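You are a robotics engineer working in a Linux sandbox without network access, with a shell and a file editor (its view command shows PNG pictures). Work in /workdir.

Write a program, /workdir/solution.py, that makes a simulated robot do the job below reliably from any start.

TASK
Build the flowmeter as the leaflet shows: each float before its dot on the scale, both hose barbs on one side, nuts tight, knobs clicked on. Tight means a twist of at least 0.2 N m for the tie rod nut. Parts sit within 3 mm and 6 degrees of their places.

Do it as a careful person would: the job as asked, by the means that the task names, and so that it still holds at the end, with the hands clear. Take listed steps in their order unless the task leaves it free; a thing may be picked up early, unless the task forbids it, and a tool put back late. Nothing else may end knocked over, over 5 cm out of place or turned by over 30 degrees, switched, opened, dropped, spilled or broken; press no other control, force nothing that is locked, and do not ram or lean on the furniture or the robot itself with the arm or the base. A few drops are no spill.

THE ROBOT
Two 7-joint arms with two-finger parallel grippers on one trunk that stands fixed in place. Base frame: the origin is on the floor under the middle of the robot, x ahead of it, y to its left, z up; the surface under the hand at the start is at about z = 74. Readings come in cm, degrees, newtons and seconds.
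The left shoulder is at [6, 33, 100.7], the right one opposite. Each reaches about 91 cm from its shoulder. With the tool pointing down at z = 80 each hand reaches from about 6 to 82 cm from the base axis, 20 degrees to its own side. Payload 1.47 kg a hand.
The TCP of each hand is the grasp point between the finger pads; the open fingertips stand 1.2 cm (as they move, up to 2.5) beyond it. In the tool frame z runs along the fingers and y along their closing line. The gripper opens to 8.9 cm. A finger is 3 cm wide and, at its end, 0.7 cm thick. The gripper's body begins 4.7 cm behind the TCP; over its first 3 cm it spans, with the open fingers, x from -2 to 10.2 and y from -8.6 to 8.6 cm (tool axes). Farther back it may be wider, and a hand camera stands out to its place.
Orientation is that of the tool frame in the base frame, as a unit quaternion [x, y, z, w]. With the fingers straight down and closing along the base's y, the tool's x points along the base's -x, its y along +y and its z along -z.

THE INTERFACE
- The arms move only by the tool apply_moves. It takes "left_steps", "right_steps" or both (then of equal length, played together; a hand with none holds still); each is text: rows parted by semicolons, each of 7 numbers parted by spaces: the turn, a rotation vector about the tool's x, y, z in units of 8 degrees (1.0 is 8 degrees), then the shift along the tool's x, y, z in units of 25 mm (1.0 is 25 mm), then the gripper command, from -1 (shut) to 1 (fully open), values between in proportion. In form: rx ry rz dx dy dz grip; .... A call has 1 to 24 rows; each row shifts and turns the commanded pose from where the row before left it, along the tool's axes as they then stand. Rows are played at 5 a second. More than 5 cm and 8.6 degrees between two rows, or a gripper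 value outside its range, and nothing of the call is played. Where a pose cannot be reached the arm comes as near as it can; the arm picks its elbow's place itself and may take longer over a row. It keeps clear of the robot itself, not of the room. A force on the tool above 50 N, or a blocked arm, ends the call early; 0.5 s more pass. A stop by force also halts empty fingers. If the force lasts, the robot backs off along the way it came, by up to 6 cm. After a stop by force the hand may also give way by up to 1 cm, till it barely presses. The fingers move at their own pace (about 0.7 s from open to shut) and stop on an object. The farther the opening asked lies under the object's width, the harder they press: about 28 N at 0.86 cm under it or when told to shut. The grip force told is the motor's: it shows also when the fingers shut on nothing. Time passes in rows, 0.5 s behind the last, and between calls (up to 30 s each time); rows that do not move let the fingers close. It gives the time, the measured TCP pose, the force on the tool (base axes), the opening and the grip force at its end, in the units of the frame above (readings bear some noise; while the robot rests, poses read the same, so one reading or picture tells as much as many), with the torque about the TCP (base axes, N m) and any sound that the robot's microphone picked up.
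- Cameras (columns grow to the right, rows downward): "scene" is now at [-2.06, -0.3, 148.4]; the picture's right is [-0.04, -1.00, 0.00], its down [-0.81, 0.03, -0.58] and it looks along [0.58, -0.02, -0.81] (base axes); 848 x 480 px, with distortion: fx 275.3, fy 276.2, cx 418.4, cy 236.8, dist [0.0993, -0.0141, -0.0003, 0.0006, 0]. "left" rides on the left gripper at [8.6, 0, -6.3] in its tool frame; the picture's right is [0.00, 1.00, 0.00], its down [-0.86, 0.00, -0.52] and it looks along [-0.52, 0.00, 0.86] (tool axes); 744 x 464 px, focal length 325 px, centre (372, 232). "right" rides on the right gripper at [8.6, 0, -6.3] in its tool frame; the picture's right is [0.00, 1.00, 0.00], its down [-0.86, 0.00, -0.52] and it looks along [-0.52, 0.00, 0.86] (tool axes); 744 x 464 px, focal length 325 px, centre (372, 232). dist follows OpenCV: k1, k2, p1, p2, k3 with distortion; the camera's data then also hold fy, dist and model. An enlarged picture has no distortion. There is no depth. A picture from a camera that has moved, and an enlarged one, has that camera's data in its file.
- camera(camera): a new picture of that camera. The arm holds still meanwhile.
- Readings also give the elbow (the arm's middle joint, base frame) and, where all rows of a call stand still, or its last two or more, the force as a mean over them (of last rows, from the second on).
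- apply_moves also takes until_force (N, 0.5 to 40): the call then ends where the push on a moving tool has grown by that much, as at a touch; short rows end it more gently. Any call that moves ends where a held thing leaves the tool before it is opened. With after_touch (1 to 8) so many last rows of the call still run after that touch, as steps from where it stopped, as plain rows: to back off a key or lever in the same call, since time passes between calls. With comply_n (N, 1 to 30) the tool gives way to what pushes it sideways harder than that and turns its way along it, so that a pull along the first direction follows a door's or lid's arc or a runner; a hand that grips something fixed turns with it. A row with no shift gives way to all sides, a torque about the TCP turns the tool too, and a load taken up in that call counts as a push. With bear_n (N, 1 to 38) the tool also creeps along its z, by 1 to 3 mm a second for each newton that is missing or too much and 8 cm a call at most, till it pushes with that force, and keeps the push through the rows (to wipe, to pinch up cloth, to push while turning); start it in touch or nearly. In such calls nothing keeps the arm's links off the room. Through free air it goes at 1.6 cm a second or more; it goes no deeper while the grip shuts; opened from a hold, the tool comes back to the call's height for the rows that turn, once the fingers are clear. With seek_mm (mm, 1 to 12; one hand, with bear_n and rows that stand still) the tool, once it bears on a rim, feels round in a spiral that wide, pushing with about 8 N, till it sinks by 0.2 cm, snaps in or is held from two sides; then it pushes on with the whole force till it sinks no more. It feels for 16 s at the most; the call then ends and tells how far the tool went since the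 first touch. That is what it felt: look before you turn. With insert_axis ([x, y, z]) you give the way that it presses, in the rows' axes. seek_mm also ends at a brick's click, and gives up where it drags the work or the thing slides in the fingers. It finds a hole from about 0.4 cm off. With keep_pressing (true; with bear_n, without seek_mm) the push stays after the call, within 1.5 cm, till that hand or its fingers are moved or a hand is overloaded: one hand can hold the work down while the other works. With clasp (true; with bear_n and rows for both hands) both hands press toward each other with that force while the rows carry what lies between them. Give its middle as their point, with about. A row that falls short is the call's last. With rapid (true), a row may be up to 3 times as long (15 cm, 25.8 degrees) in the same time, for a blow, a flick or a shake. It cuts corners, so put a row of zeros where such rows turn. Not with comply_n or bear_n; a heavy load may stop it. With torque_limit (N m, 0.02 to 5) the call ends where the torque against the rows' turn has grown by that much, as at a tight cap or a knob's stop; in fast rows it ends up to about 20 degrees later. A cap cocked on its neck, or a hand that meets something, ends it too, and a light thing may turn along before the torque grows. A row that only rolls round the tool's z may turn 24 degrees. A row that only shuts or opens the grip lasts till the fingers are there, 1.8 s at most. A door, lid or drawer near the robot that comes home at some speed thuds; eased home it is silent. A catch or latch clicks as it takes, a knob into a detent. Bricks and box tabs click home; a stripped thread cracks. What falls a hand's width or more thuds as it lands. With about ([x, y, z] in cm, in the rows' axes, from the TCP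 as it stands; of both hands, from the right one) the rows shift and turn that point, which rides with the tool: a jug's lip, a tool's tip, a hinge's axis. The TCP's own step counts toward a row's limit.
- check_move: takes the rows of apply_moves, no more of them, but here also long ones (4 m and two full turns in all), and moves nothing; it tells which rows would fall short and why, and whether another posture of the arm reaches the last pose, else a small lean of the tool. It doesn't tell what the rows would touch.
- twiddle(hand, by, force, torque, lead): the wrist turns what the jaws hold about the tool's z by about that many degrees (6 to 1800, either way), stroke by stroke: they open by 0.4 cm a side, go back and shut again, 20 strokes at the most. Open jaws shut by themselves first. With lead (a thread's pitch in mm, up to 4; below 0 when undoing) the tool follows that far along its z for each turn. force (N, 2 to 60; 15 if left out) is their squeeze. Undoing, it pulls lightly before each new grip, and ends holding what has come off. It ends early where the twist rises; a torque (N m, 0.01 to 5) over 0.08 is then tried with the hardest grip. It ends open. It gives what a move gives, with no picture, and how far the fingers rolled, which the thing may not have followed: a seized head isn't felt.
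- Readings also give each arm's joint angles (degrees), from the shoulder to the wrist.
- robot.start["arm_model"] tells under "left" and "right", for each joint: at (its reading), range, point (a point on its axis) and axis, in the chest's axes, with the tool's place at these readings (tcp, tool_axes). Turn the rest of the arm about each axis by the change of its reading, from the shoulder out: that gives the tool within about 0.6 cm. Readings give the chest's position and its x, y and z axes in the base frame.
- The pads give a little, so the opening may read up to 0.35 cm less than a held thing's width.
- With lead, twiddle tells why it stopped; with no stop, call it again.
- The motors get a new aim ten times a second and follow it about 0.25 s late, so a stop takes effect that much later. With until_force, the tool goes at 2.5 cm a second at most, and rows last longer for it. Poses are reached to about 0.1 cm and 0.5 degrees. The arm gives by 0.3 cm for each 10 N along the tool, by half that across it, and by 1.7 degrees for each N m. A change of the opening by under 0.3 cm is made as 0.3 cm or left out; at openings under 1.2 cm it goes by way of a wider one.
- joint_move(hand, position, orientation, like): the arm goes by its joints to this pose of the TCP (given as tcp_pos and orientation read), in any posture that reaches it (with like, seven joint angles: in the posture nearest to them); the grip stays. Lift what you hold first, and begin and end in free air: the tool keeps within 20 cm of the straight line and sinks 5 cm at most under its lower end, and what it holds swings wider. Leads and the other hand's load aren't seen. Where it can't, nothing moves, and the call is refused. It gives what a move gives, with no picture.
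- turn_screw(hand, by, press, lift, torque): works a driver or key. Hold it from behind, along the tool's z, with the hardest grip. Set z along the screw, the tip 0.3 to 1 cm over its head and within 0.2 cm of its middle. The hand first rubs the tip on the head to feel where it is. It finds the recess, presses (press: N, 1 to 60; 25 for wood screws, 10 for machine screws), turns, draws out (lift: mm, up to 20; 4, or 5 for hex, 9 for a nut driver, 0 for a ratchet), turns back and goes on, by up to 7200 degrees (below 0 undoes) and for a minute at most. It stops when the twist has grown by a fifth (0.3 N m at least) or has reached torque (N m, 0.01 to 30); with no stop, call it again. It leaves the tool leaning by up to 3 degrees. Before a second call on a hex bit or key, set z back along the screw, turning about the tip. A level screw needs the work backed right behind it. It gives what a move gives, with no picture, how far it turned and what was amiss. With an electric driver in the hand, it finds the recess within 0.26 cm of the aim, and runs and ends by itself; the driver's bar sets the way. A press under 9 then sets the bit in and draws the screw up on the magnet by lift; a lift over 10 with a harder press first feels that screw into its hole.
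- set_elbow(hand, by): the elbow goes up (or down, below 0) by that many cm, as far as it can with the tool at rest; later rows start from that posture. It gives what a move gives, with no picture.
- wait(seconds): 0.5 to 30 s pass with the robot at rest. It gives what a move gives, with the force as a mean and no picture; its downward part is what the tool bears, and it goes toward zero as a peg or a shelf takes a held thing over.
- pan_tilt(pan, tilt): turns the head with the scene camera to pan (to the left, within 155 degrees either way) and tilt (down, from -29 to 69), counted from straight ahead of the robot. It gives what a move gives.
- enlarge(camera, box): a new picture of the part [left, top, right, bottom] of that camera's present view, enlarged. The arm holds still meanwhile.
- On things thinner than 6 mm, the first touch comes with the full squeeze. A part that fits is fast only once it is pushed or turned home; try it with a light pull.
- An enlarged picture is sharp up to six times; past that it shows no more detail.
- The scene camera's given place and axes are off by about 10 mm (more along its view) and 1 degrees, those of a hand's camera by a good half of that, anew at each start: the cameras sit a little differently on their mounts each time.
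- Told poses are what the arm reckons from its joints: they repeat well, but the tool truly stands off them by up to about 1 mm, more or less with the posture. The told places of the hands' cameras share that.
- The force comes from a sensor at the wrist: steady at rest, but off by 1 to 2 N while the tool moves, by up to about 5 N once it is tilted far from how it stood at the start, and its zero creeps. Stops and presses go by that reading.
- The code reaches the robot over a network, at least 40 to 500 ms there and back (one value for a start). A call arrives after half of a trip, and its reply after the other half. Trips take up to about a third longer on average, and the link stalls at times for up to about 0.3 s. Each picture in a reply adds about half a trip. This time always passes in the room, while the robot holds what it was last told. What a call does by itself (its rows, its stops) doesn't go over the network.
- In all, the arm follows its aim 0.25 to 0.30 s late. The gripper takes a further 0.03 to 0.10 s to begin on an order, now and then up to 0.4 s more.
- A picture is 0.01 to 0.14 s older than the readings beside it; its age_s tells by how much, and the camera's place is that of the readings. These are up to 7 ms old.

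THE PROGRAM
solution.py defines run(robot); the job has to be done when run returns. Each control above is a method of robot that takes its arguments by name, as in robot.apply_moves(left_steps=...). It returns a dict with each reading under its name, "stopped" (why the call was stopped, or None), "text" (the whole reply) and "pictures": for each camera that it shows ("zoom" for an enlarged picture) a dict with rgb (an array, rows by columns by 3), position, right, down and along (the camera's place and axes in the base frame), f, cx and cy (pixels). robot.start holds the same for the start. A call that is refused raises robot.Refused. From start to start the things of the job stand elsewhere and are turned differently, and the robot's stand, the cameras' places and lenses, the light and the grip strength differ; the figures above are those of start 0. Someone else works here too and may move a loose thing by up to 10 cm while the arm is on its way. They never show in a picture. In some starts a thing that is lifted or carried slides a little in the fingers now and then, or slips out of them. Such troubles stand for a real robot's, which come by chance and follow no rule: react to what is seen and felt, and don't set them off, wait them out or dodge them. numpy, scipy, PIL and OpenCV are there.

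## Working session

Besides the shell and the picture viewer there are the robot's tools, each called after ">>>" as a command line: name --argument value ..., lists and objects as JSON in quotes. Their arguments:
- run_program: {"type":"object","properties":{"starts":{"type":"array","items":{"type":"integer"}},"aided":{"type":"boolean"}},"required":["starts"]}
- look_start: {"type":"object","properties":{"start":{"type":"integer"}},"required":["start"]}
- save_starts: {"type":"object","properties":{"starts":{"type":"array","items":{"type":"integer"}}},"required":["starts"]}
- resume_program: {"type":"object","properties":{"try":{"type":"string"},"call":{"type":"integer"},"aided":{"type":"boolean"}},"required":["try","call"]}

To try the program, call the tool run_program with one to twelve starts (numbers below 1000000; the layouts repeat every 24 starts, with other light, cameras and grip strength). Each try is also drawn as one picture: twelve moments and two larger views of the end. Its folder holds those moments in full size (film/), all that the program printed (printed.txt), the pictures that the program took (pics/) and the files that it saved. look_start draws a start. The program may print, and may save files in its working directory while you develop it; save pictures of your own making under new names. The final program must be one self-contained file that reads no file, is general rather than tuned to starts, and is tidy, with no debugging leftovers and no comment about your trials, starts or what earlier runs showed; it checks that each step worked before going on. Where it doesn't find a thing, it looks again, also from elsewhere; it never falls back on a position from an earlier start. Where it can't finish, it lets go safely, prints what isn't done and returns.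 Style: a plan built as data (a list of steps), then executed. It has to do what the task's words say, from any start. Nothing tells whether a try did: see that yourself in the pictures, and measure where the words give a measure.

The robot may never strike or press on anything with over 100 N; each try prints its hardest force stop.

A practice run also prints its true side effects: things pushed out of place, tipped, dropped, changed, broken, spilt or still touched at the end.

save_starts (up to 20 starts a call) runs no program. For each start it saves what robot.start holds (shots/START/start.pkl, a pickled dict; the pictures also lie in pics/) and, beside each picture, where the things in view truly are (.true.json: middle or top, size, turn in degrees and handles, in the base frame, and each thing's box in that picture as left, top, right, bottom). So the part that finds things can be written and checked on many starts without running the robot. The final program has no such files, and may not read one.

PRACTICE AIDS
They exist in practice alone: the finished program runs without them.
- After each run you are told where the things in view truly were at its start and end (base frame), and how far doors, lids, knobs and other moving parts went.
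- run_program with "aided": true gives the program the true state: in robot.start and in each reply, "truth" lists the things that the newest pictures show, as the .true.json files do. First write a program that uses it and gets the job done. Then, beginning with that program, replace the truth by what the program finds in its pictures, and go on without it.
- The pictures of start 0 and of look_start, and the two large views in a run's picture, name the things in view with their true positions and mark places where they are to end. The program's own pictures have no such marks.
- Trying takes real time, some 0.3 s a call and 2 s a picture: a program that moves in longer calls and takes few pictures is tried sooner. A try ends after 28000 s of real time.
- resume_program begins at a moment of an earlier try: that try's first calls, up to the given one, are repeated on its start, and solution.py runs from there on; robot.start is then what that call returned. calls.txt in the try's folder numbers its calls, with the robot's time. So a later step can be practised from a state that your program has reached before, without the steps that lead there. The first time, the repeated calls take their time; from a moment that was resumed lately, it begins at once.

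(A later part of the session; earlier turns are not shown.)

```bash
cd /workdir && cat src/01* src/02* src/03*
```

```text
"""Builds the flowmeter of the leaflet. Lengths are in cm, angles in degrees, forces in N."""
import copy
from contextlib import suppress
from dataclasses import dataclass, replace
from functools import cached_property, lru_cache, partial

import cv2
import numpy as np
from scipy.ndimage import gaussian_filter1d
from scipy.sparse.csgraph import dijkstra
from scipy.spatial import ConvexHull, cKDTree
from scipy.spatial.transform import Rotation


class Setback(Exception):
    """Something did not go as meant. The step may be tried again."""


# ---------------------------------------------------------------- frames and solids

X, Y, Z = np.eye(3)


def unit(v):
    v = np.asarray(v, float)
    return v / np.maximum(np.linalg.norm(v, axis=-1, keepdims=True), 1e-12)


def wrap(angle):
    return (angle + 180.0) % 360.0 - 180.0


def grid(*axes):
    """All combinations of the given values, one in each row."""
    return np.stack(np.meshgrid(*axes, indexing="ij"), -1).reshape(-1, len(axes)).astype(float)


def spaced(low, high, step):
    return np.linspace(low, high, int(np.ceil(abs(high - low) / step)) + 1)


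def frame(position=(0, 0, 0), rotation=None):
    pose = np.eye(4)
    pose[:3, 3] = position
    if rotation is not None:
        pose[:3, :3] = rotation
    return pose


def shift(x=0.0, y=0.0, z=0.0):
    return frame((x, y, z))


def turn(axis, angle=1.0):
    """The turn by the rotation vector axis * angle."""
    return frame(rotation=cv2.Rodrigues(np.radians(np.asarray(axis, float) * angle))[0])


def nudge(twist):
    """A motion from its three shifts and three turns."""
    return shift(*twist[:3]) @ turn(twist[3:])


def nudges(twists):
    motions = np.tile(np.eye(4), (len(twists), 1, 1))
    motions[:, :3, :3] = Rotation.from_rotvec(twists[:, 3:], degrees=True).as_matrix()
    motions[:, :3, 3] = twists[:, :3]
    return motions


def flats(points, headings):
    return nudges(np.column_stack([points, np.outer(headings, Z)]))


def flat(x, y, z, heading=0.0):
    return shift(x, y, z) @ turn(Z, heading)


def inverse(pose):
    return np.linalg.inv(pose)


def carry(pose, points):
    """The points as moved by one pose, or by each of many."""
    offset = pose[:3, 3] if pose.ndim == 2 else pose[:, None, :3, 3]
    return np.asarray(points, float) @ np.swapaxes(pose[..., :3, :3], -1, -2) + offset


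def heading_of(vector):
    return np.degrees(np.arctan2(vector[..., 1], vector[..., 0]))


def angle_between(a, b):
    return np.degrees(np.arccos(np.clip(unit(a) @ unit(b), -1, 1)))


def rotation_vector(pose):
    return Rotation.from_matrix(pose[..., :3, :3]).as_rotvec(degrees=True)


def apart(a, b):
    """The distance and the angle between two poses."""
    return np.linalg.norm(a[:3, 3] - b[:3, 3]), np.linalg.norm(rotation_vector(inverse(a) @ b))


def between(a, b, share):
    return frame(a[:3, 3] + share * (b[:3, 3] - a[:3, 3]), (a @ turn(rotation_vector(inverse(a) @ b), share))[:3, :3])


def segment(a, b, step):
    """Points along a straight edge, with their directions."""
    a, b = np.asarray(a, float), np.asarray(b, float)
    count = max(2, int(np.linalg.norm(b - a) / step + 0.37))
    along = (np.arange(count)[:, None] + 0.5) / count
    return a + along * (b - a), np.tile(unit(b - a), (count, 1))


def circle(radius, height, step):
    count = max(12, int(2 * np.pi * radius / step + 0.37))
    angle = np.arange(count) * 2 * np.pi / count
    cos, sin = np.cos(angle), np.sin(angle)
    return (np.column_stack([radius * cos, radius * sin, np.full(count, height)]),
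            np.column_stack([-sin, cos, np.zeros(count)]))


class Box:
    """A solid. Unless it is edged its edges are not looked for; if it is clear it hides nothing."""

    def __init__(self, xs, ys, zs, pose=np.eye(4), edged=True, clear=False):
        self.low, self.high = np.sort([xs, ys, zs], axis=1).T.astype(float)
        self.pose, self.edged, self.clear = pose, edged, clear

    def distance(self, points):
        out = np.maximum(self.low - points, points - self.high)
        return np.linalg.norm(np.maximum(out, 0), axis=-1) + np.minimum(out.max(-1), 0)

    def edges(self, eye, step):
        corners = grid(*zip(self.low, self.high))
        return [segment(corners[a], corners[a | bit], step) for a in range(8) for bit in (1, 2, 4) if not a & bit]

    def surface(self, step):
        points = grid(*(spaced(low, high, step) for low, high in zip(self.low, self.high)))
        return points[self.distance(points) > -1e-6]


class Lathe:
    """A solid turned about z. Its profile lists (radius, height) anticlockwise."""

    def __init__(self, profile, pose=np.eye(4), edged=True, clear=False):
        self.profile = np.array(profile, float)
        self.pose, self.edged, self.clear = pose, edged, clear
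        self.sides = [(a, b) for a, b in zip(self.profile, np.roll(self.profile, -1, 0)) if a[0] or b[0]]
        radius, height = self.profile.T
        self.low = np.array([-radius.max(), -radius.max(), height.min()])
        self.high = np.array([radius.max(), radius.max(), height.max()])

    def distance(self, points):
        radius, height = np.hypot(points[..., 0], points[..., 1]), points[..., 2]
        nearest, inside = np.full(radius.shape, np.inf), np.zeros(radius.shape, bool)
        for a, b in self.sides:
            (dr, dh), r, h = b - a, radius - a[0], height - a[1]
            along = np.clip((r * dr + h * dh) / (dr * dr + dh * dh), 0, 1)
            nearest = np.minimum(nearest, (r - along * dr) ** 2 + (h - along * dh) ** 2)
            if dh:
                inside ^= ((a[1] > height) != (b[1] > height)) & (r < h * dr / dh)
        return np.sqrt(nearest) * np.where(inside, -1, 1)

    def edges(self, eye, step):
        found = [circle(radius, height, step) for radius, height in self.profile if radius]
        bearing, away = np.arctan2(eye[1], eye[0]), np.hypot(eye[0], eye[1])
        for a, b in self.sides:
            dr, dh = b - a
            if dh > 0 and abs(cos := (a[0] + dr / dh * (eye[2] - a[1])) / (away + 1e-9)) < 1:
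                for angle in (bearing - np.arccos(cos), bearing + np.arccos(cos)):
                    out = np.array([np.cos(angle), np.sin(angle), 0])
                    found.append(segment(a[0] * out + a[1] * Z, b[0] * out + b[1] * Z, step))
        return found

    def surface(self, step):
        return np.vstack([circle(*(a + share * (b - a)), step)[0] for a, b in self.sides
                          for share in spaced(0, 1, step / np.linalg.norm(b - a))[1:]])


def cylinder(radius, bottom, top, pose=np.eye(4), **options):
    return Lathe([(0, bottom), (radius, bottom), (radius, top), (0, top)], pose, **options)


class Ring:
    """A round edge on a surface."""

    def __init__(self, radius, pose):
        self.radius, self.pose = radius, pose

    def edges(self, eye, step):
        return [circle(self.radius, 0.0, step)]


class Line:
    """Straight edges on a surface, from point to point."""

    def __init__(self, *points, pose=np.eye(4)):
        self.points, self.pose = points, pose

    def edges(self, eye, step):
        return [segment(a, b, step) for a, b in zip(self.points, self.points[1:])]


def oblong(xs, ys, pose):
    return Line(*[(xs[i], ys[j], 0) for i, j in ((0, 0), (1, 0), (1, 1), (0, 1), (0, 0))], pose=pose)


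class Shape:
    """Solids, and marks on them that show as further edges."""

    def __init__(self, solids, marks=()):
        self.solids, self.marks = list(solids), list(marks)
        self.opaque = [solid for solid in self.solids if not solid.clear]
        self.corners = np.vstack([carry(s.pose, grid(*zip(s.low, s.high))) for s in self.solids])
        self.low, self.high = self.corners.min(0), self.corners.max(0)
        self.middle, self.radius = (self.low + self.high) / 2, np.linalg.norm(self.high - self.low) / 2

    def joined(self, others):
        """This shape together with others, given as (shape, pose in this one's frame)."""
        def moved(piece, pose):
            piece = copy.copy(piece)
            piece.pose = pose @ piece.pose
            return piece

        return Shape(self.solids + [moved(solid, pose) for shape, pose in others for solid in shape.solids],
                     self.marks + [moved(mark, pose) for shape, pose in others for mark in shape.marks])

    @cached_property
    def hulls(self):
        """For each solid, points that span it."""
        return [carry(s.pose, s.surface(30.0 if isinstance(s, Box) else 0.6)) for s in self.solids]

    @cached_property
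    def cloud(self):
        """Points all over the surface."""
        return np.vstack([carry(s.pose, s.surface(max(0.6, self.radius / 25))) for s in self.solids])

    def distance(self, points, solids=None):
        return np.min([s.distance((points - s.pose[:3, 3]) @ s.pose[:3, :3]) for s in solids or self.solids], axis=0)

    def edges(self, eye, step):
        """Points on all edges and outlines as seen from eye, their directions, and which lie on marks."""
        points, directions, marked = [], [], []
        for piece in [solid for solid in self.solids if solid.edged] + self.marks:
            for p, d in piece.edges(carry(inverse(piece.pose), eye), step):
                points.append(carry(piece.pose, p))
                directions.append(d @ piece.pose[:3, :3].T)
                marked.append(np.full(len(p), piece in self.marks))
        return np.vstack(points), np.vstack(directions), np.concatenate(marked)

    def hides(self, points, eye, first=0.03):
        """Whether the shape stands between each point and the eye."""
        hidden = np.zeros(len(points), bool)
        rays, length = unit(eye - points), np.linalg.norm(eye - points, axis=1)
        nearest = np.einsum("ij,ij->i", self.middle - points, rays)
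        miss = np.linalg.norm(points + np.maximum(nearest, 0)[:, None] * rays - self.middle, axis=1)
        gone, end = np.maximum(first, nearest - self.radius), np.minimum(length, nearest + self.radius)
        live = np.flatnonzero(miss < self.radius)
        for count in range(40):
            if not len(live) or not self.opaque:
                break
            gap = self.distance(points[live] + gone[live, None] * rays[live], self.opaque)
            hidden[live] = gap < -0.003
            gone[live] += np.maximum(gap, 0.02 + 0.015 * count)
            live = live[~hidden[live] & (gone[live] < end[live])]
        return hidden


# ---------------------------------------------------------------- the things of the job, and the gripper

TABLE = 74.0
TAN, GREY, DARK, WHITE, GREEN, BLUE, RED, GOLD = (1 << k for k in range(8))
NEUTRAL = GREY | DARK | WHITE
COLUMNS, RODS, SLOT = (-3.8, 0.0, 3.8), (-8.0, 8.0), 2.7
FLOOR, DECK, SHOULDER, ROD_TOP = 2.2, 3.6, 13.3, 16.5


@dataclass(eq=False)
class Kind:
    """A sort of thing. Its frame lies at the middle of its bottom; x points to a barb, y to the back."""
    name: str
    shape: Shape
    colour: int = 0           # of a small round part
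    patches: tuple = ()       # (points, colours) by which a large thing is searched
    tell: tuple = ()          # (points, colours) that tell which way round it stands
    headings: tuple = (0,)    # turns about z that leave its outline much the same
    holds: tuple = ()         # (kind, pose) of what stands in it at first
    width: float = 0.0        # between the fingers
    opening: float = 0.0      # the opening with which it is approached
    release: float = 0.0      # the opening that lets it go, and approaches it where room is short
    zone: tuple = (0.0, 0.0)  # the heights between which it is held
    offsets: tuple = (0.0,)   # the places along x where it may be held
    round: bool = True

    @property
    def beacon(self):
        """The colour by which a fallen round part is searched, and the height on its axis at which that shows."""
        return (self.colour, self.shape.middle[2]) if self.colour else (BLUE, self.shape.high[2] - 0.3)


@dataclass(eq=False)
class Thing:
    kind: Kind
    pose: np.ndarray
    on: "Thing" = None    # what it stands in or on, if not the table
    seat: "Seat" = None   # where it has been built in
    lost: bool = False    # it is no longer where it was last seen
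    fallen: bool = False  # it has been measured as it lies, from two sides

    @property
    def middle(self):
        return carry(self.pose, self.kind.shape.middle)


@dataclass(eq=False)
class Seat:
    """A place for a part. Heights count from the table."""
    kind: Kind
    place: tuple         # where the part ends up, in the base's frame
    mouth: float         # the height at which it meets what takes it
    level: float         # the fingers stay above this height...
    rim: float = np.inf  # ...within this distance of the part's axis
    into: Kind = None    # the part that takes it, if not the base
    drop: float = 0.0    # how far above its end it is let go
    lean: float = 70.0   # how far the hand may lean
    firm: bool = True    # whether it is lowered until it bears on something
    push: float = 8.0    # the force at which the lowering ends


def around(half_length, half_width, sides=slice(None)):
    """Points on the table in front of a footprint, at its ends and behind it."""
    along, across = spaced(-half_length, half_length, 2.5), spaced(-half_width, half_width, 2.5)
    rows = [grid(along, [-half_width - 1.2], [0]), grid([-half_length - 1.5, half_length + 1.5], across, [0]),
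            grid(along, [half_width + 1.2], [0])]
    return np.vstack(rows[sides])


def turned(name, profile, colour, **options):
    return Kind(name, Shape([Lathe(profile)]), colour, **options)


def plate(name, clear):
    return Kind(name, Shape([Box((-5.5, 5.5), (-0.2, 0.2), (0, 10.6), clear=clear)]), width=0.4, opening=2.0,
                release=1.0, zone=(9.2, 10.6), offsets=(-2.7, -2.3, -1.9, -1.5, -1.1, 1.1, 1.5, 1.9, 2.3, 2.7),
                round=False)


ALONG_X = turn(Y, 90)
BASE = Kind("base", Shape(
    [Box((-10.48, 10.48), (-4.97, 4.97), (0, 1.15)), Box((-9.5, 9.5), (-3.4, 3.4), (1.15, DECK))]
    + [Lathe([(0, DECK), (0.89, DECK), (0.89, SHOULDER), (0.4, SHOULDER), (0.4, 16.25), (0.3, ROD_TOP), (0, ROD_TOP)],
             shift(x)) for x in RODS]
    + [cylinder(0.4, 9.5, 11.5, shift(z=2.4) @ ALONG_X, edged=False, clear=True)],
    [Ring(radius, shift(x, 0, DECK - depth)) for x in COLUMNS for radius, depth in ((1.56, 0), (1.41, 0.16))]
    + [oblong((-5.6, 5.6), (y - 0.385, y + 0.385), shift(z=DECK)) for y in (-SLOT, SLOT)]),
    patches=((grid(spaced(-9, 9, 3), (-2.6, 0, 2.6), [DECK]), NEUTRAL),
             (grid(spaced(-9.7, 9.7, 4), (-4.3, 4.3), [1.15]), GREY | DARK),
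             (grid(RODS, [0], (6, 9, 12)), DARK), (around(10.5, 5.5), TAN)),
    tell=(grid((10.2, 10.6, 11.0), [0], (2.4, 2.55)), GOLD), headings=(0, 180))
BLOCK = Kind("valve block", Shape(
    [Box((-9.48, 9.48), (-1.59, 1.59), (0, 2.4))]
    + [Lathe([(0, 2.4), (0.8, 2.4), (0.8, 2.82), (0.295, 2.82), (0.295, 3.68), (0.19, 3.8), (0, 3.8)], shift(x))
< truncated lines 367-432 >
...)
def fingers(opening):
    """The fingers and their links, marked where the hand's own camera sees sharp edges."""
    tip, half, solids, marks = fingertip(opening), opening / 2, [], []
    for side in (-1, 1):
        at = shift(0, side * half, tip)
        solids += [Box((-x, x), (side * inner, side * outer), zs, at, edged=False) for x, inner, outer, zs in (
            (1.57, 0, 0.7, (-4.1, 0)), (0.85, 0.7, 1.35, (-4.1, -0.9)), (1.35, 0.2, 2.4, (-5.3, -3.9)),
            (1.35, 0.2, min(5.2 - 0.05 * opening, 8.6 - half), (-8.5 - tip, -5.1)))]
        marks += [Line(*[(x, side * y, z) for x, y, z in line], pose=at) for line in (
            ((1.574, 0.7, -0.5), (1.574, 0.7, -3.6)), ((1.454, 0.25, -0.143), (1.454, 0.6, -0.143)),
            ((1.457, 0, -0.7), (1.457, 0, -3.4)), ((-1.457, 0, -0.7), (-1.457, 0, -3.4)),
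            ((1, 0, -0.17), (-1, 0, -0.17)))]
    return Shape(solids, marks)




# ---------------------------------------------------------------- pictures, and shapes fitted to them

def disc(width):
    return cv2.getStructuringElement(cv2.MORPH_ELLIPSE, (2 * round(width / 2) + 1,) * 2)


class Picture:
    """The pixels of a picture and the maps made from them. white is the table's tint in that camera, if known."""

    def __init__(self, data, white=None):
        self.rgb = np.ascontiguousarray(data["rgb"], dtype=np.uint8)
        self.f, self.centre = float(data["f"]), np.array([data["cx"], data["cy"]], float)
        self.size = np.array(self.rgb.shape[1::-1])
        self.tone = cv2.GaussianBlur(np.log(self.rgb.astype(np.float32) + 20), (0, 0), 0.8)
        red, green, blue = cv2.split(np.log(cv2.GaussianBlur(self.rgb.astype(np.float32), (0, 0), 0.8) + 8))
        self.tint = cv2.merge([red - green, green - blue, (red + green + blue) / 3])
        self.table = self.table_tint(white)
        self.maps = {}

    def table_tint(self, known):
        """The table's redness, yellowness and brightness. It is the warmest of the common pale colours."""
        tints = cv2.blur(self.tint, (5, 5))[::4, ::4].reshape(-1, 3)
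        if known is None:
            bright = tints[tints[:, 2] > 4.2]
            options = grid(spaced(-0.06, 0.3, 0.01), spaced(0, 0.34, 0.01))
            shares = np.array([(np.abs(bright[:, :2] - option) < 0.02).all(1).mean() for option in options])
            best = options[np.argmax(np.minimum(shares, 0.05) ** 2 * np.exp(6 * options.sum(1)))]
            known = np.median(bright[(np.abs(bright[:, :2] - best) < 0.04).all(1)], axis=0)
        alike = (np.abs(tints - known) < (0.05, 0.06, 0.6)).all(1)
        return np.median(tints[alike], axis=0) if alike.mean() > 0.12 else known

    @cached_property
    def colours(self):
        return self.classify(1.0)

    def classify(self, gain):
        """The colour of each pixel, as one of the flags TAN to GOLD. A gain over 1 makes up for pale tints."""
        redder, yellower, brighter = cv2.split(((self.tint - self.table) * (gain, gain, 1)).astype(np.float32))
        rules = ((GREEN, (redder < -0.28) & (yellower > -0.2)), (BLUE, yellower < -0.45), (RED, redder > 0.55),
                 (GOLD, yellower > 0.25), (DARK, brighter < -0.85),
                 (TAN, (np.abs(redder) < 0.06) & (np.abs(yellower - 0.02) < 0.1) & (brighter < 0.3)),
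                 (WHITE, brighter > 0.22))
        return np.select([rule for _, rule in rules], [colour for colour, _ in rules], GREY).astype(np.uint8)

    def edge_maps(self, slack):
        """For eight directions: how well an edge within slack pixels runs that way."""
        if slack not in self.maps:
            dx, dy = (cv2.Sobel(self.tone, cv2.CV_32F, *order, scale=1 / 8) for order in ((1, 0), (0, 1)))
            xx, yy, xy = (cv2.GaussianBlur((a * b).sum(2), (0, 0), 1.0) for a, b in ((dx, dx), (dy, dy), (dx, dy)))
            maps = []
            for angle in np.arange(8) * np.pi / 4:
                energy = np.maximum((xx - yy) * np.cos(angle) + 2 * xy * np.sin(angle) - 0.5 * (xx + yy), 0)
                strength = cv2.dilate(energy / (energy + 0.03 ** 2), disc(2 * slack))
                maps.append(cv2.GaussianBlur(strength, (0, 0), 0.6 * slack + 0.3))
            self.maps[slack] = (maps - 0.5 * np.mean(maps, axis=0)).astype(np.float16)
        return self.maps[slack]


class Camera:
    """A pinhole camera: its pose, focal length, centre and size."""

    def __init__(self, pose, f, centre, size):
        self.pose, self.f, self.centre, self.size = pose, f, centre, size
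        self.eye = pose[:3, 3]

    def depth(self, points):
        return (points - self.eye) @ self.pose[:3, 2]

    def project(self, points):
        seen = (points - self.eye) @ self.pose[:3, :3]
        return self.centre + self.f * seen[..., :2] / np.maximum(seen[..., 2:], 0.5)

    def at_height(self, pixels, height):
        across = (np.asarray(pixels, float) - self.centre) / self.f
        rays = np.concatenate([across, np.ones_like(across[..., :1])], -1) @ self.pose[:3, :3].T
        return self.eye + rays * (height - self.eye[2]) / np.minimum(rays[..., 2:], -1e-3)

    def inside(self, pixels, margin=0.0):
        return np.all((pixels >= margin) & (pixels <= self.size - 1 - margin), axis=-1)

    def scale(self, point):
        """Pixels to the cm at that point."""
        return self.f / np.maximum(self.depth(point), 1.0)

    def silhouette(self, placed, margin=0):
        """The pixels that these (shape, pose) pairs cover."""
        mask = np.zeros(self.size[::-1], np.uint8)
        for shape, pose in placed:
            for hull in shape.hulls:
                points = carry(pose, hull)
                if self.depth(points).min() > 0.6:
                    cv2.fillConvexPoly(mask, cv2.convexHull(np.round(self.project(points)).astype(np.int32)), 1)
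        return cv2.dilate(mask, np.ones((2 * margin + 1,) * 2, np.uint8)) > 0

    def lookup(self, image, points):
        """The image's value at each point, zero outside it."""
        pixels = np.round(self.project(points)).astype(int)
        inside = self.inside(pixels) & (self.depth(points) > 1)
        return image[pixels[..., 1] * inside, pixels[..., 0] * inside] * inside


class View(Camera):
    """A picture, where its camera stood, and the (shape, pose) pairs that may be in the way."""

    def __init__(self, picture, pose, screens=()):
        super().__init__(pose, picture.f, picture.centre, picture.size)
        self.picture, self.screens = picture, list(screens)

    def behind(self, screens):
        return View(self.picture, self.pose, self.screens + list(screens))

    @cached_property
    def colours(self):
        """The picture's colours, zero where a screen is."""
        return self.picture.colours * ~self.silhouette(self.screens, 4)

    def screened(self, points):
        hidden = np.zeros(len(points), bool)
        for shape, pose in self.screens:
            back, live = inverse(pose), np.flatnonzero(~hidden)
            hidden[live] = shape.hides(carry(back, points[live]), carry(back, self.eye))
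        return hidden

    def outline(self, shape, pose, spacing=5.0, margin=2.0):
        """The edge points that should show (in the shape's frame), their pixels and the edges' normals."""
        eye = carry(inverse(pose), self.eye)
        step = max(spacing / self.scale(carry(pose, shape.middle)), shape.radius / 100)
        points, directions, marked = shape.edges(eye, step)
        placed = carry(pose, points)
        pixels = self.project(placed)
        along = self.project(placed + 0.01 * directions @ pose[:3, :3].T) - pixels
        keep = np.flatnonzero(self.inside(pixels, margin) & (self.depth(placed) > 2)
                              & (np.linalg.norm(along, axis=1) > 0.002 * self.scale(placed)))
        keep = keep[~shape.hides(points[keep], eye, np.where(marked[keep], 0.45, 0.03))]
        keep = keep[~self.screened(placed[keep])]
        return points[keep], pixels[keep], unit(along[keep, ::-1] * (1, -1))

    def nearest_edges(self, pixels, normals, reach):
        """How far along each normal the likeliest edge lies, and how clear it is (0 to 1)."""
        if not len(pixels):
            return np.zeros(0), np.zeros(0)
        offsets = np.arange(-np.ceil(reach) - 2, np.ceil(reach) + 2.1, 0.5)
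        beside = normals[:, None, None, ::-1] * (1, -1) * np.arange(-2, 3)[:, None]
        places = pixels[:, None, None] + normals[:, None, None] * offsets[:, None, None] + beside
        profile = cv2.remap(self.picture.tone, places.reshape(len(pixels), -1, 2).astype(np.float32), None,
                            cv2.INTER_LINEAR, borderMode=cv2.BORDER_REPLICATE).reshape(len(pixels), -1, 5, 3).mean(2)
        slope = np.linalg.norm(profile[:, 2:] - profile[:, :-2], axis=2)
        before, here, after, offsets = slope[:, :-2], slope[:, 1:-1], slope[:, 2:], offsets[2:-2]
        clear = np.where((here >= before) & (here > after), np.clip((here - 0.012) / (here + 0.04), 0, 1), 0)
        best = np.argmax(clear * np.sqrt(here) * np.exp(-2 * (offsets / reach) ** 2), axis=1)
        pick = np.arange(len(pixels)), best
        bend = np.minimum(before[pick] - 2 * here[pick] + after[pick], -1e-9)
        return offsets[best] + np.clip(0.25 * (before[pick] - after[pick]) / bend, -0.5, 0.5), clear[pick]

    def support(self, shape, pose):
        """How many points of the shape's edges the picture shows in place, and how many were tested."""
        _, pixels, normals = self.outline(shape, pose)
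        slack = 0.6 + 0.04 * self.scale(carry(pose, shape.middle))
        offset, clear = self.nearest_edges(pixels, normals, 2 * slack)
        return (np.minimum(2.5 * clear, 1) * np.exp(-0.5 * (offset / slack) ** 4)).sum(), len(pixels)


def align(scene, spread, reaches, start=None):
    """Fits numbers to pictures. scene(numbers) lists (view, shape, pose); spread is their doubt about zero."""
    spread = np.asarray(spread, float)
    numbers = np.zeros(len(spread)) if start is None else np.array(start, float)
    for reach in reaches:
        matches = []
        for view, shape, pose in scene(numbers):
            points, pixels, normals = view.outline(shape, pose)
            offset, clear = view.nearest_edges(pixels, normals, reach)
            matches.append((points, normals, (pixels * normals).sum(1) + offset, clear))

        def misfit(numbers):
            return np.concatenate([(view.project(carry(pose, points)) * normals).sum(1) - found for
                                   (view, _, pose), (points, normals, found, _) in zip(scene(numbers), matches)])

        error, clear = misfit(numbers), np.concatenate([match[3] for match in matches])
        slopes = np.column_stack([(misfit(numbers + 1e-3 * step) - error) / 1e-3 for step in np.eye(len(spread))])
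        change = np.zeros(len(spread))
        for width in np.linspace(0.6, 0.25, 6) * reach:
            weighted = slopes.T * clear / (1 + ((error + slopes @ change) / width) ** 2) ** 2 / 4
            change = -np.linalg.solve(weighted @ slopes + np.diag(spread ** -2),
                                      weighted @ error + numbers / spread ** 2)
        numbers += change
    return numbers


def edge_scores(view, shape, pose, motions, slack):
    """How well the shape's edges meet the picture's after each of many small motions in its frame."""
    points, _, normals = view.outline(shape, pose, spacing=max(4, 1.5 * slack), margin=-20)
    if len(points) < 8:
        return np.zeros(len(motions))
    thin = len(points) // 250 + 1
    way = np.round(np.arctan2(normals[::thin, 1], normals[::thin, 0]) * 8 / np.pi).astype(int) % 8
    maps, scores = view.picture.edge_maps(slack), []
    for some in np.array_split(pose @ motions, len(motions) // 2000 + 1):
        moved = np.round(view.project(carry(some, points[::thin]))).astype(int)
        inside = view.inside(moved)
        scores.append((maps[way, moved[..., 1] * inside, moved[..., 0] * inside] * inside).sum(1, dtype=float))
    return np.concatenate(scores) * thin


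@dataclass
class Fit:
    pose: np.ndarray
    support: float  # the share of the tested edge points that were found in place
    tested: int


def judge(views, shape, pose):
    found, tested = np.sum([view.support(shape, pose) for view in views], axis=0)
    return Fit(pose, found / (tested + 3), int(tested))


def prefer(first, second, margin):
    """The first of two fits, unless the second is better by that margin."""
    return second if second.support > first.support + margin else first


def fit(views, shape, guess, doubt, play=(0,) * 6, pivot=None, tries=3):
    """The pose near the guess that the views show.

    doubt and play hold three shifts and three turns in the pivot's frame: the first are searched through, the second
    only adjusted at the end.
    """
    doubt, spread = np.asarray(doubt, float), np.maximum(doubt, play)
    free = np.flatnonzero(spread)
    inner = shift(*shape.middle) if pivot is None else inverse(guess) @ pivot
    lever = np.radians(0.7 * np.linalg.norm(shape.corners - inner[:3, 3], axis=1).max())
    pixels = max(view.scale(carry(guess, shape.middle)) for view in views) * np.repeat([1, lever], 3)
    slack = next(s for s in (2, 3, 4, 6, 9, 13, 20, 30, 50, 200) if np.prod(doubt * pixels // (1.5 * s) * 2 + 1) < 9000)
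    twists = grid(*(np.linspace(-d, d, 2 * n + 1) * (n > 0) for d, n in
                    zip(doubt, (doubt * pixels // (1.5 * slack)).astype(int))))
    scores = sum(edge_scores(view, shape, guess, inner @ nudges(twists) @ inverse(inner), slack) for view in views)
    scores *= 1 - 0.1 * ((twists[:, free] / spread[free]) ** 2).mean(1)
    reaches = [reach for reach in (22, 14, 9, 6, 4) if reach <= 2 * slack] + [3, 2.5, 2]

    def posed(numbers):
        return guess @ inner @ nudge(np.bincount(free, numbers, 6)) @ inverse(inner)

    fits, enough = [], 0.8 * scores.max()
    while not fits or len(fits) < tries and scores.max() > max(enough, 0):
        start = twists[np.argmax(scores)]
        scores[(np.abs(twists - start) * pixels).max(1) < 3.2 * slack] = -1
        numbers = align(lambda n: [(view, shape, posed(n)) for view in views], spread[free], reaches, start[free])
        fits.append(judge(views, shape, posed(numbers)))
    return max(fits, key=lambda found: found.support)


def calibrate(shots):
    """Where a hand's camera sits in the tool frame, from (picture, opening) pairs that show the fingers."""
    picture, opening = shots[0]
    rough = fit([View(picture, MOUNT)], fingers(opening), np.eye(4), (1.2, 1.2, 1.5, 0, 0, 0), pivot=MOUNT)
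    start = np.append((inverse(rough.pose @ MOUNT) @ MOUNT)[:3, 3], np.zeros(3))
    numbers = align(lambda n: [(View(picture, MOUNT @ nudge(n)), fingers(opening), np.eye(4))
                               for picture, opening in shots], (0.7, 0.7, 1, 1, 1, 1), (9, 6, 4, 3, 3, 2, 2), start)
    mount = MOUNT @ nudge(numbers)
    return mount, judge([View(shots[-1][0], mount)], fingers(shots[-1][1]), np.eye(4)).support
```

```bash
cd /workdir && sed -n 88,175p src/02*
```

```text
    patches=((grid(spaced(-9, 9, 3), (-2.6, 0, 2.6), [DECK]), NEUTRAL),
             (grid(spaced(-9.7, 9.7, 4), (-4.3, 4.3), [1.15]), GREY | DARK),
             (grid(RODS, [0], (6, 9, 12)), DARK), (around(10.5, 5.5), TAN)),
    tell=(grid((10.2, 10.6, 11.0), [0], (2.4, 2.55)), GOLD), headings=(0, 180))
BLOCK = Kind("valve block", Shape(
    [Box((-9.48, 9.48), (-1.59, 1.59), (0, 2.4))]
    + [Lathe([(0, 2.4), (0.8, 2.4), (0.8, 2.82), (0.295, 2.82), (0.295, 3.68), (0.19, 3.8), (0, 3.8)], shift(x))
       for x in COLUMNS]
    + [cylinder(0.4, 9.5, 11.5, shift(z=1.2) @ ALONG_X, edged=False, clear=True)],
    [Ring(0.445, shift(x, 0, 2.4)) for x in RODS]),
    patches=((grid(spaced(-8.7, 8.7, 2), (-1, 1), [2.4]), NEUTRAL | GOLD), (grid(COLUMNS, (-0.5, 0.5), [2.8]), GOLD),
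             (around(10, 2.2), TAN)),
    tell=(grid((10.2, 10.6, 11.0), [0], (1.2, 1.35)), GOLD), headings=(0, 180),
    width=3.2, opening=4.4, release=4.0, zone=(0.4, 2.4), offsets=(0.0, -2.0, 2.0), round=False)
DOTS = grid(COLUMNS, [-0.2], [9.55])
PLATES = SCALE, GUARD = plate("scale plate", False), plate("tube guard", True)
TUBE = Kind("flow tube", Shape(
    [cylinder(0.99, 0, 8.9), cylinder(1.0, 8.9, 10.5, edged=False, clear=True)],
    [Ring(1.0, shift(z=height)) for height in (2.0, 2.52, 10.0, 10.39)]),
    tell=(grid((-0.3, 0.3), (-0.3, 0.3), [2.26]), WHITE), width=2.0, opening=4.0, release=2.8, zone=(8.0, 10.5))
ROD = Kind("tie rod", Shape([cylinder(0.89, DECK, SHOULDER), cylinder(0.4, SHOULDER, ROD_TOP)]),
           width=1.79, opening=4.2, release=4.2, zone=(10.6, SHOULDER))
CUP = turned("seal cup", [(0.4, 0), (1.376, 0), (1.376, 2.3), (1.18, 2.3), (1.035, 2.16), (1.035, 0.4), (0.4, 0.4)],
             GREEN, width=1.9, opening=4.2, release=3.3, zone=(0.2, 2.3))
FLOATS = [turned(f"{name} float", [(0, 0), (0.38, 0), (0.6, 0.39), (0.6, 2.12), (0.5, 2.22), (0, 2.22)],
                 colour, width=1.2, opening=2.6, release=1.8, zone=(0.45, 2.1))
          for name, colour in (("blue", BLUE), ("red", RED), ("gold", GOLD))]
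STOP = turned("float stop", [(0, 0), (0.52, 0), (0.68, 0.12), (0.68, 0.7), (1, 0.7), (1, 1.6), (0.8, 1.8), (0, 1.8)],
              WHITE, width=2.0, opening=3.6, release=2.8, zone=(0.7, 1.6))
NUT = turned("nut", [(0.476, 0), (0.85, 0), (0.85, 0.39), (1.27, 0.39), (1.27, 1.39), (0.476, 1.39)],
             GOLD, width=2.55, opening=4.1, release=3.4, zone=(0.39, 1.39))
KNOB = turned("knob", [(0.4, 0), (0.973, 0), (0.973, 1.53), (0.853, 1.69), (0, 1.69), (0, 1.1), (0.4, 1.1)],
              DARK, width=2.0, opening=3.6, release=2.8, zone=(0.2, 1.53))
SMALL = [CUP, *FLOATS, STOP, NUT, KNOB]

PEGS = [shift(x, 6.5, 1.5) for x in (-6.5, 0, 6.5)]
RACK = Kind("rack", Shape(
    [Box((-9.5, 9.5), (-9.5, 9.5), (0, 1.5))] + [cylinder(0.65, 0, 2.4, peg, edged=False, clear=True) for peg in PEGS],
    [Ring(0.63, shift(x, y, 1.5)) for x in (-6.5, 0, 6.5) for y in (-7.0, -0.5)]),
    patches=((grid(spaced(-8.5, 8.5, 3), spaced(-8.5, 8.5, 3), [1.5]), GREY | DARK), (around(9.5, 9.5), TAN)),
    headings=(0, 90, 180, 270), holds=tuple((TUBE, peg) for peg in PEGS))
STAND = Kind("stand", Shape(
    [Box((-6, 6), (-4, 4), (0, 0.6))]
    + [Box((-6, 6), (side * inner, side * outer), (0.6, 2.4)) for side in (-1, 1)
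       for inner, outer in ((1.6, 2.54), (3.08, 4))]),
    patches=((grid(spaced(-5, 5, 2.5), (-3.5, -1.5, 0.5), [2]), GREY | DARK),
             (grid((-4.8, -2, 2, 4.8), [2.6], (7.5, 9, 10.5)), WHITE | GREY), (around(6, 4), TAN)),
    tell=(np.vstack([DOTS + (x, 2.8, 0.6) for x in (-0.3, 0, 0.3)]), BLUE | RED | GOLD),
    holds=((GUARD, shift(0, -2.8, 0.6)), (SCALE, shift(0, 2.8, 0.6))))
BOARD = turn(X, 60)
LEAFLET = Kind("leaflet", Shape(
    [Box((-21.2, 21.2), (0, 30.4), (-0.3, 0), BOARD), Box((-21.2, 21.2), (15, 19.5), (0, 25), edged=False, clear=True),
     Box((-21.2, 21.2), (7, 15), (0, 11), edged=False, clear=True)],
    [oblong((5.6, 19.5), (1.3, 7.85), BOARD)]),
    patches=((carry(BOARD, grid((-20.4, -10, 0, 10, 20.4), (0.6, 9, 18.5, 27.5), [0])), WHITE),
             (carry(BOARD, grid(spaced(6.5, 18.5, 3), (2, 7), [0])), GREY | DARK),
             (grid(spaced(-20, 20, 4), [-1.5], [0]), TAN), (grid((-23.5, 23.5), (1, 4, 7), [0]), TAN)))
LARGE = [LEAFLET, RACK, BASE, STAND, BLOCK]

FULL_OPENING = 8.87
BODY = Shape([Box((-2.7, 2.7), (-5.2, 5.2), (-9, -4.7)), Box((-3.7, 3.7), (-5.3, 5.3), (-18, -9)),
              cylinder(4.6, -30, -18), Box((-5.5, -3), (-1.7, 1.7), (-12, -8.3)),
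              Box((3, 8.5), (-1, 1), (-12.3, -8)), Box((7.5, 11.1), (-1.4, 1.4), (-9.8, -6.3))])
FINGERS_DOWN = turn(Y, 180)
MOUNT = frame((8.6, 0, -6.3), np.column_stack([Y, unit((-0.856, 0, -0.517)), unit((-0.517, 0, 0.856))]))


def fingertip(opening):
    """How far the fingertips stand beyond the TCP."""
    return np.sqrt(5.41 ** 2 - (opening / 2 - 0.92) ** 2) - 2.89


@lru_cache(maxsize=64)
def fingers(opening):
    """The fingers and their links, marked where the hand's own camera sees sharp edges."""
    tip, half, solids, marks = fingertip(opening), opening / 2, [], []
    for side in (-1, 1):
        at = shift(0, side * half, tip)
        solids += [Box((-x, x), (side * inner, side * outer), zs, at, edged=False) for x, inner, outer, zs in (
            (1.57, 0, 0.7, (-4.1, 0)), (0.85, 0.7, 1.35, (-4.1, -0.9)), (1.35, 0.2, 2.4, (-5.3, -3.9)),
            (1.35, 0.2, min(5.2 - 0.05 * opening, 8.6 - half), (-8.5 - tip, -5.1)))]
        marks += [Line(*[(x, side * y, z) for x, y, z in line], pose=at) for line in (
            ((1.574, 0.7, -0.5), (1.574, 0.7, -3.6)), ((1.454, 0.25, -0.143), (1.454, 0.6, -0.143)),
            ((1.457, 0, -0.7), (1.457, 0, -3.4)), ((-1.457, 0, -0.7), (-1.457, 0, -3.4)),
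            ((1, 0, -0.17), (-1, 0, -0.17)))]
    return Shape(solids, marks)
```

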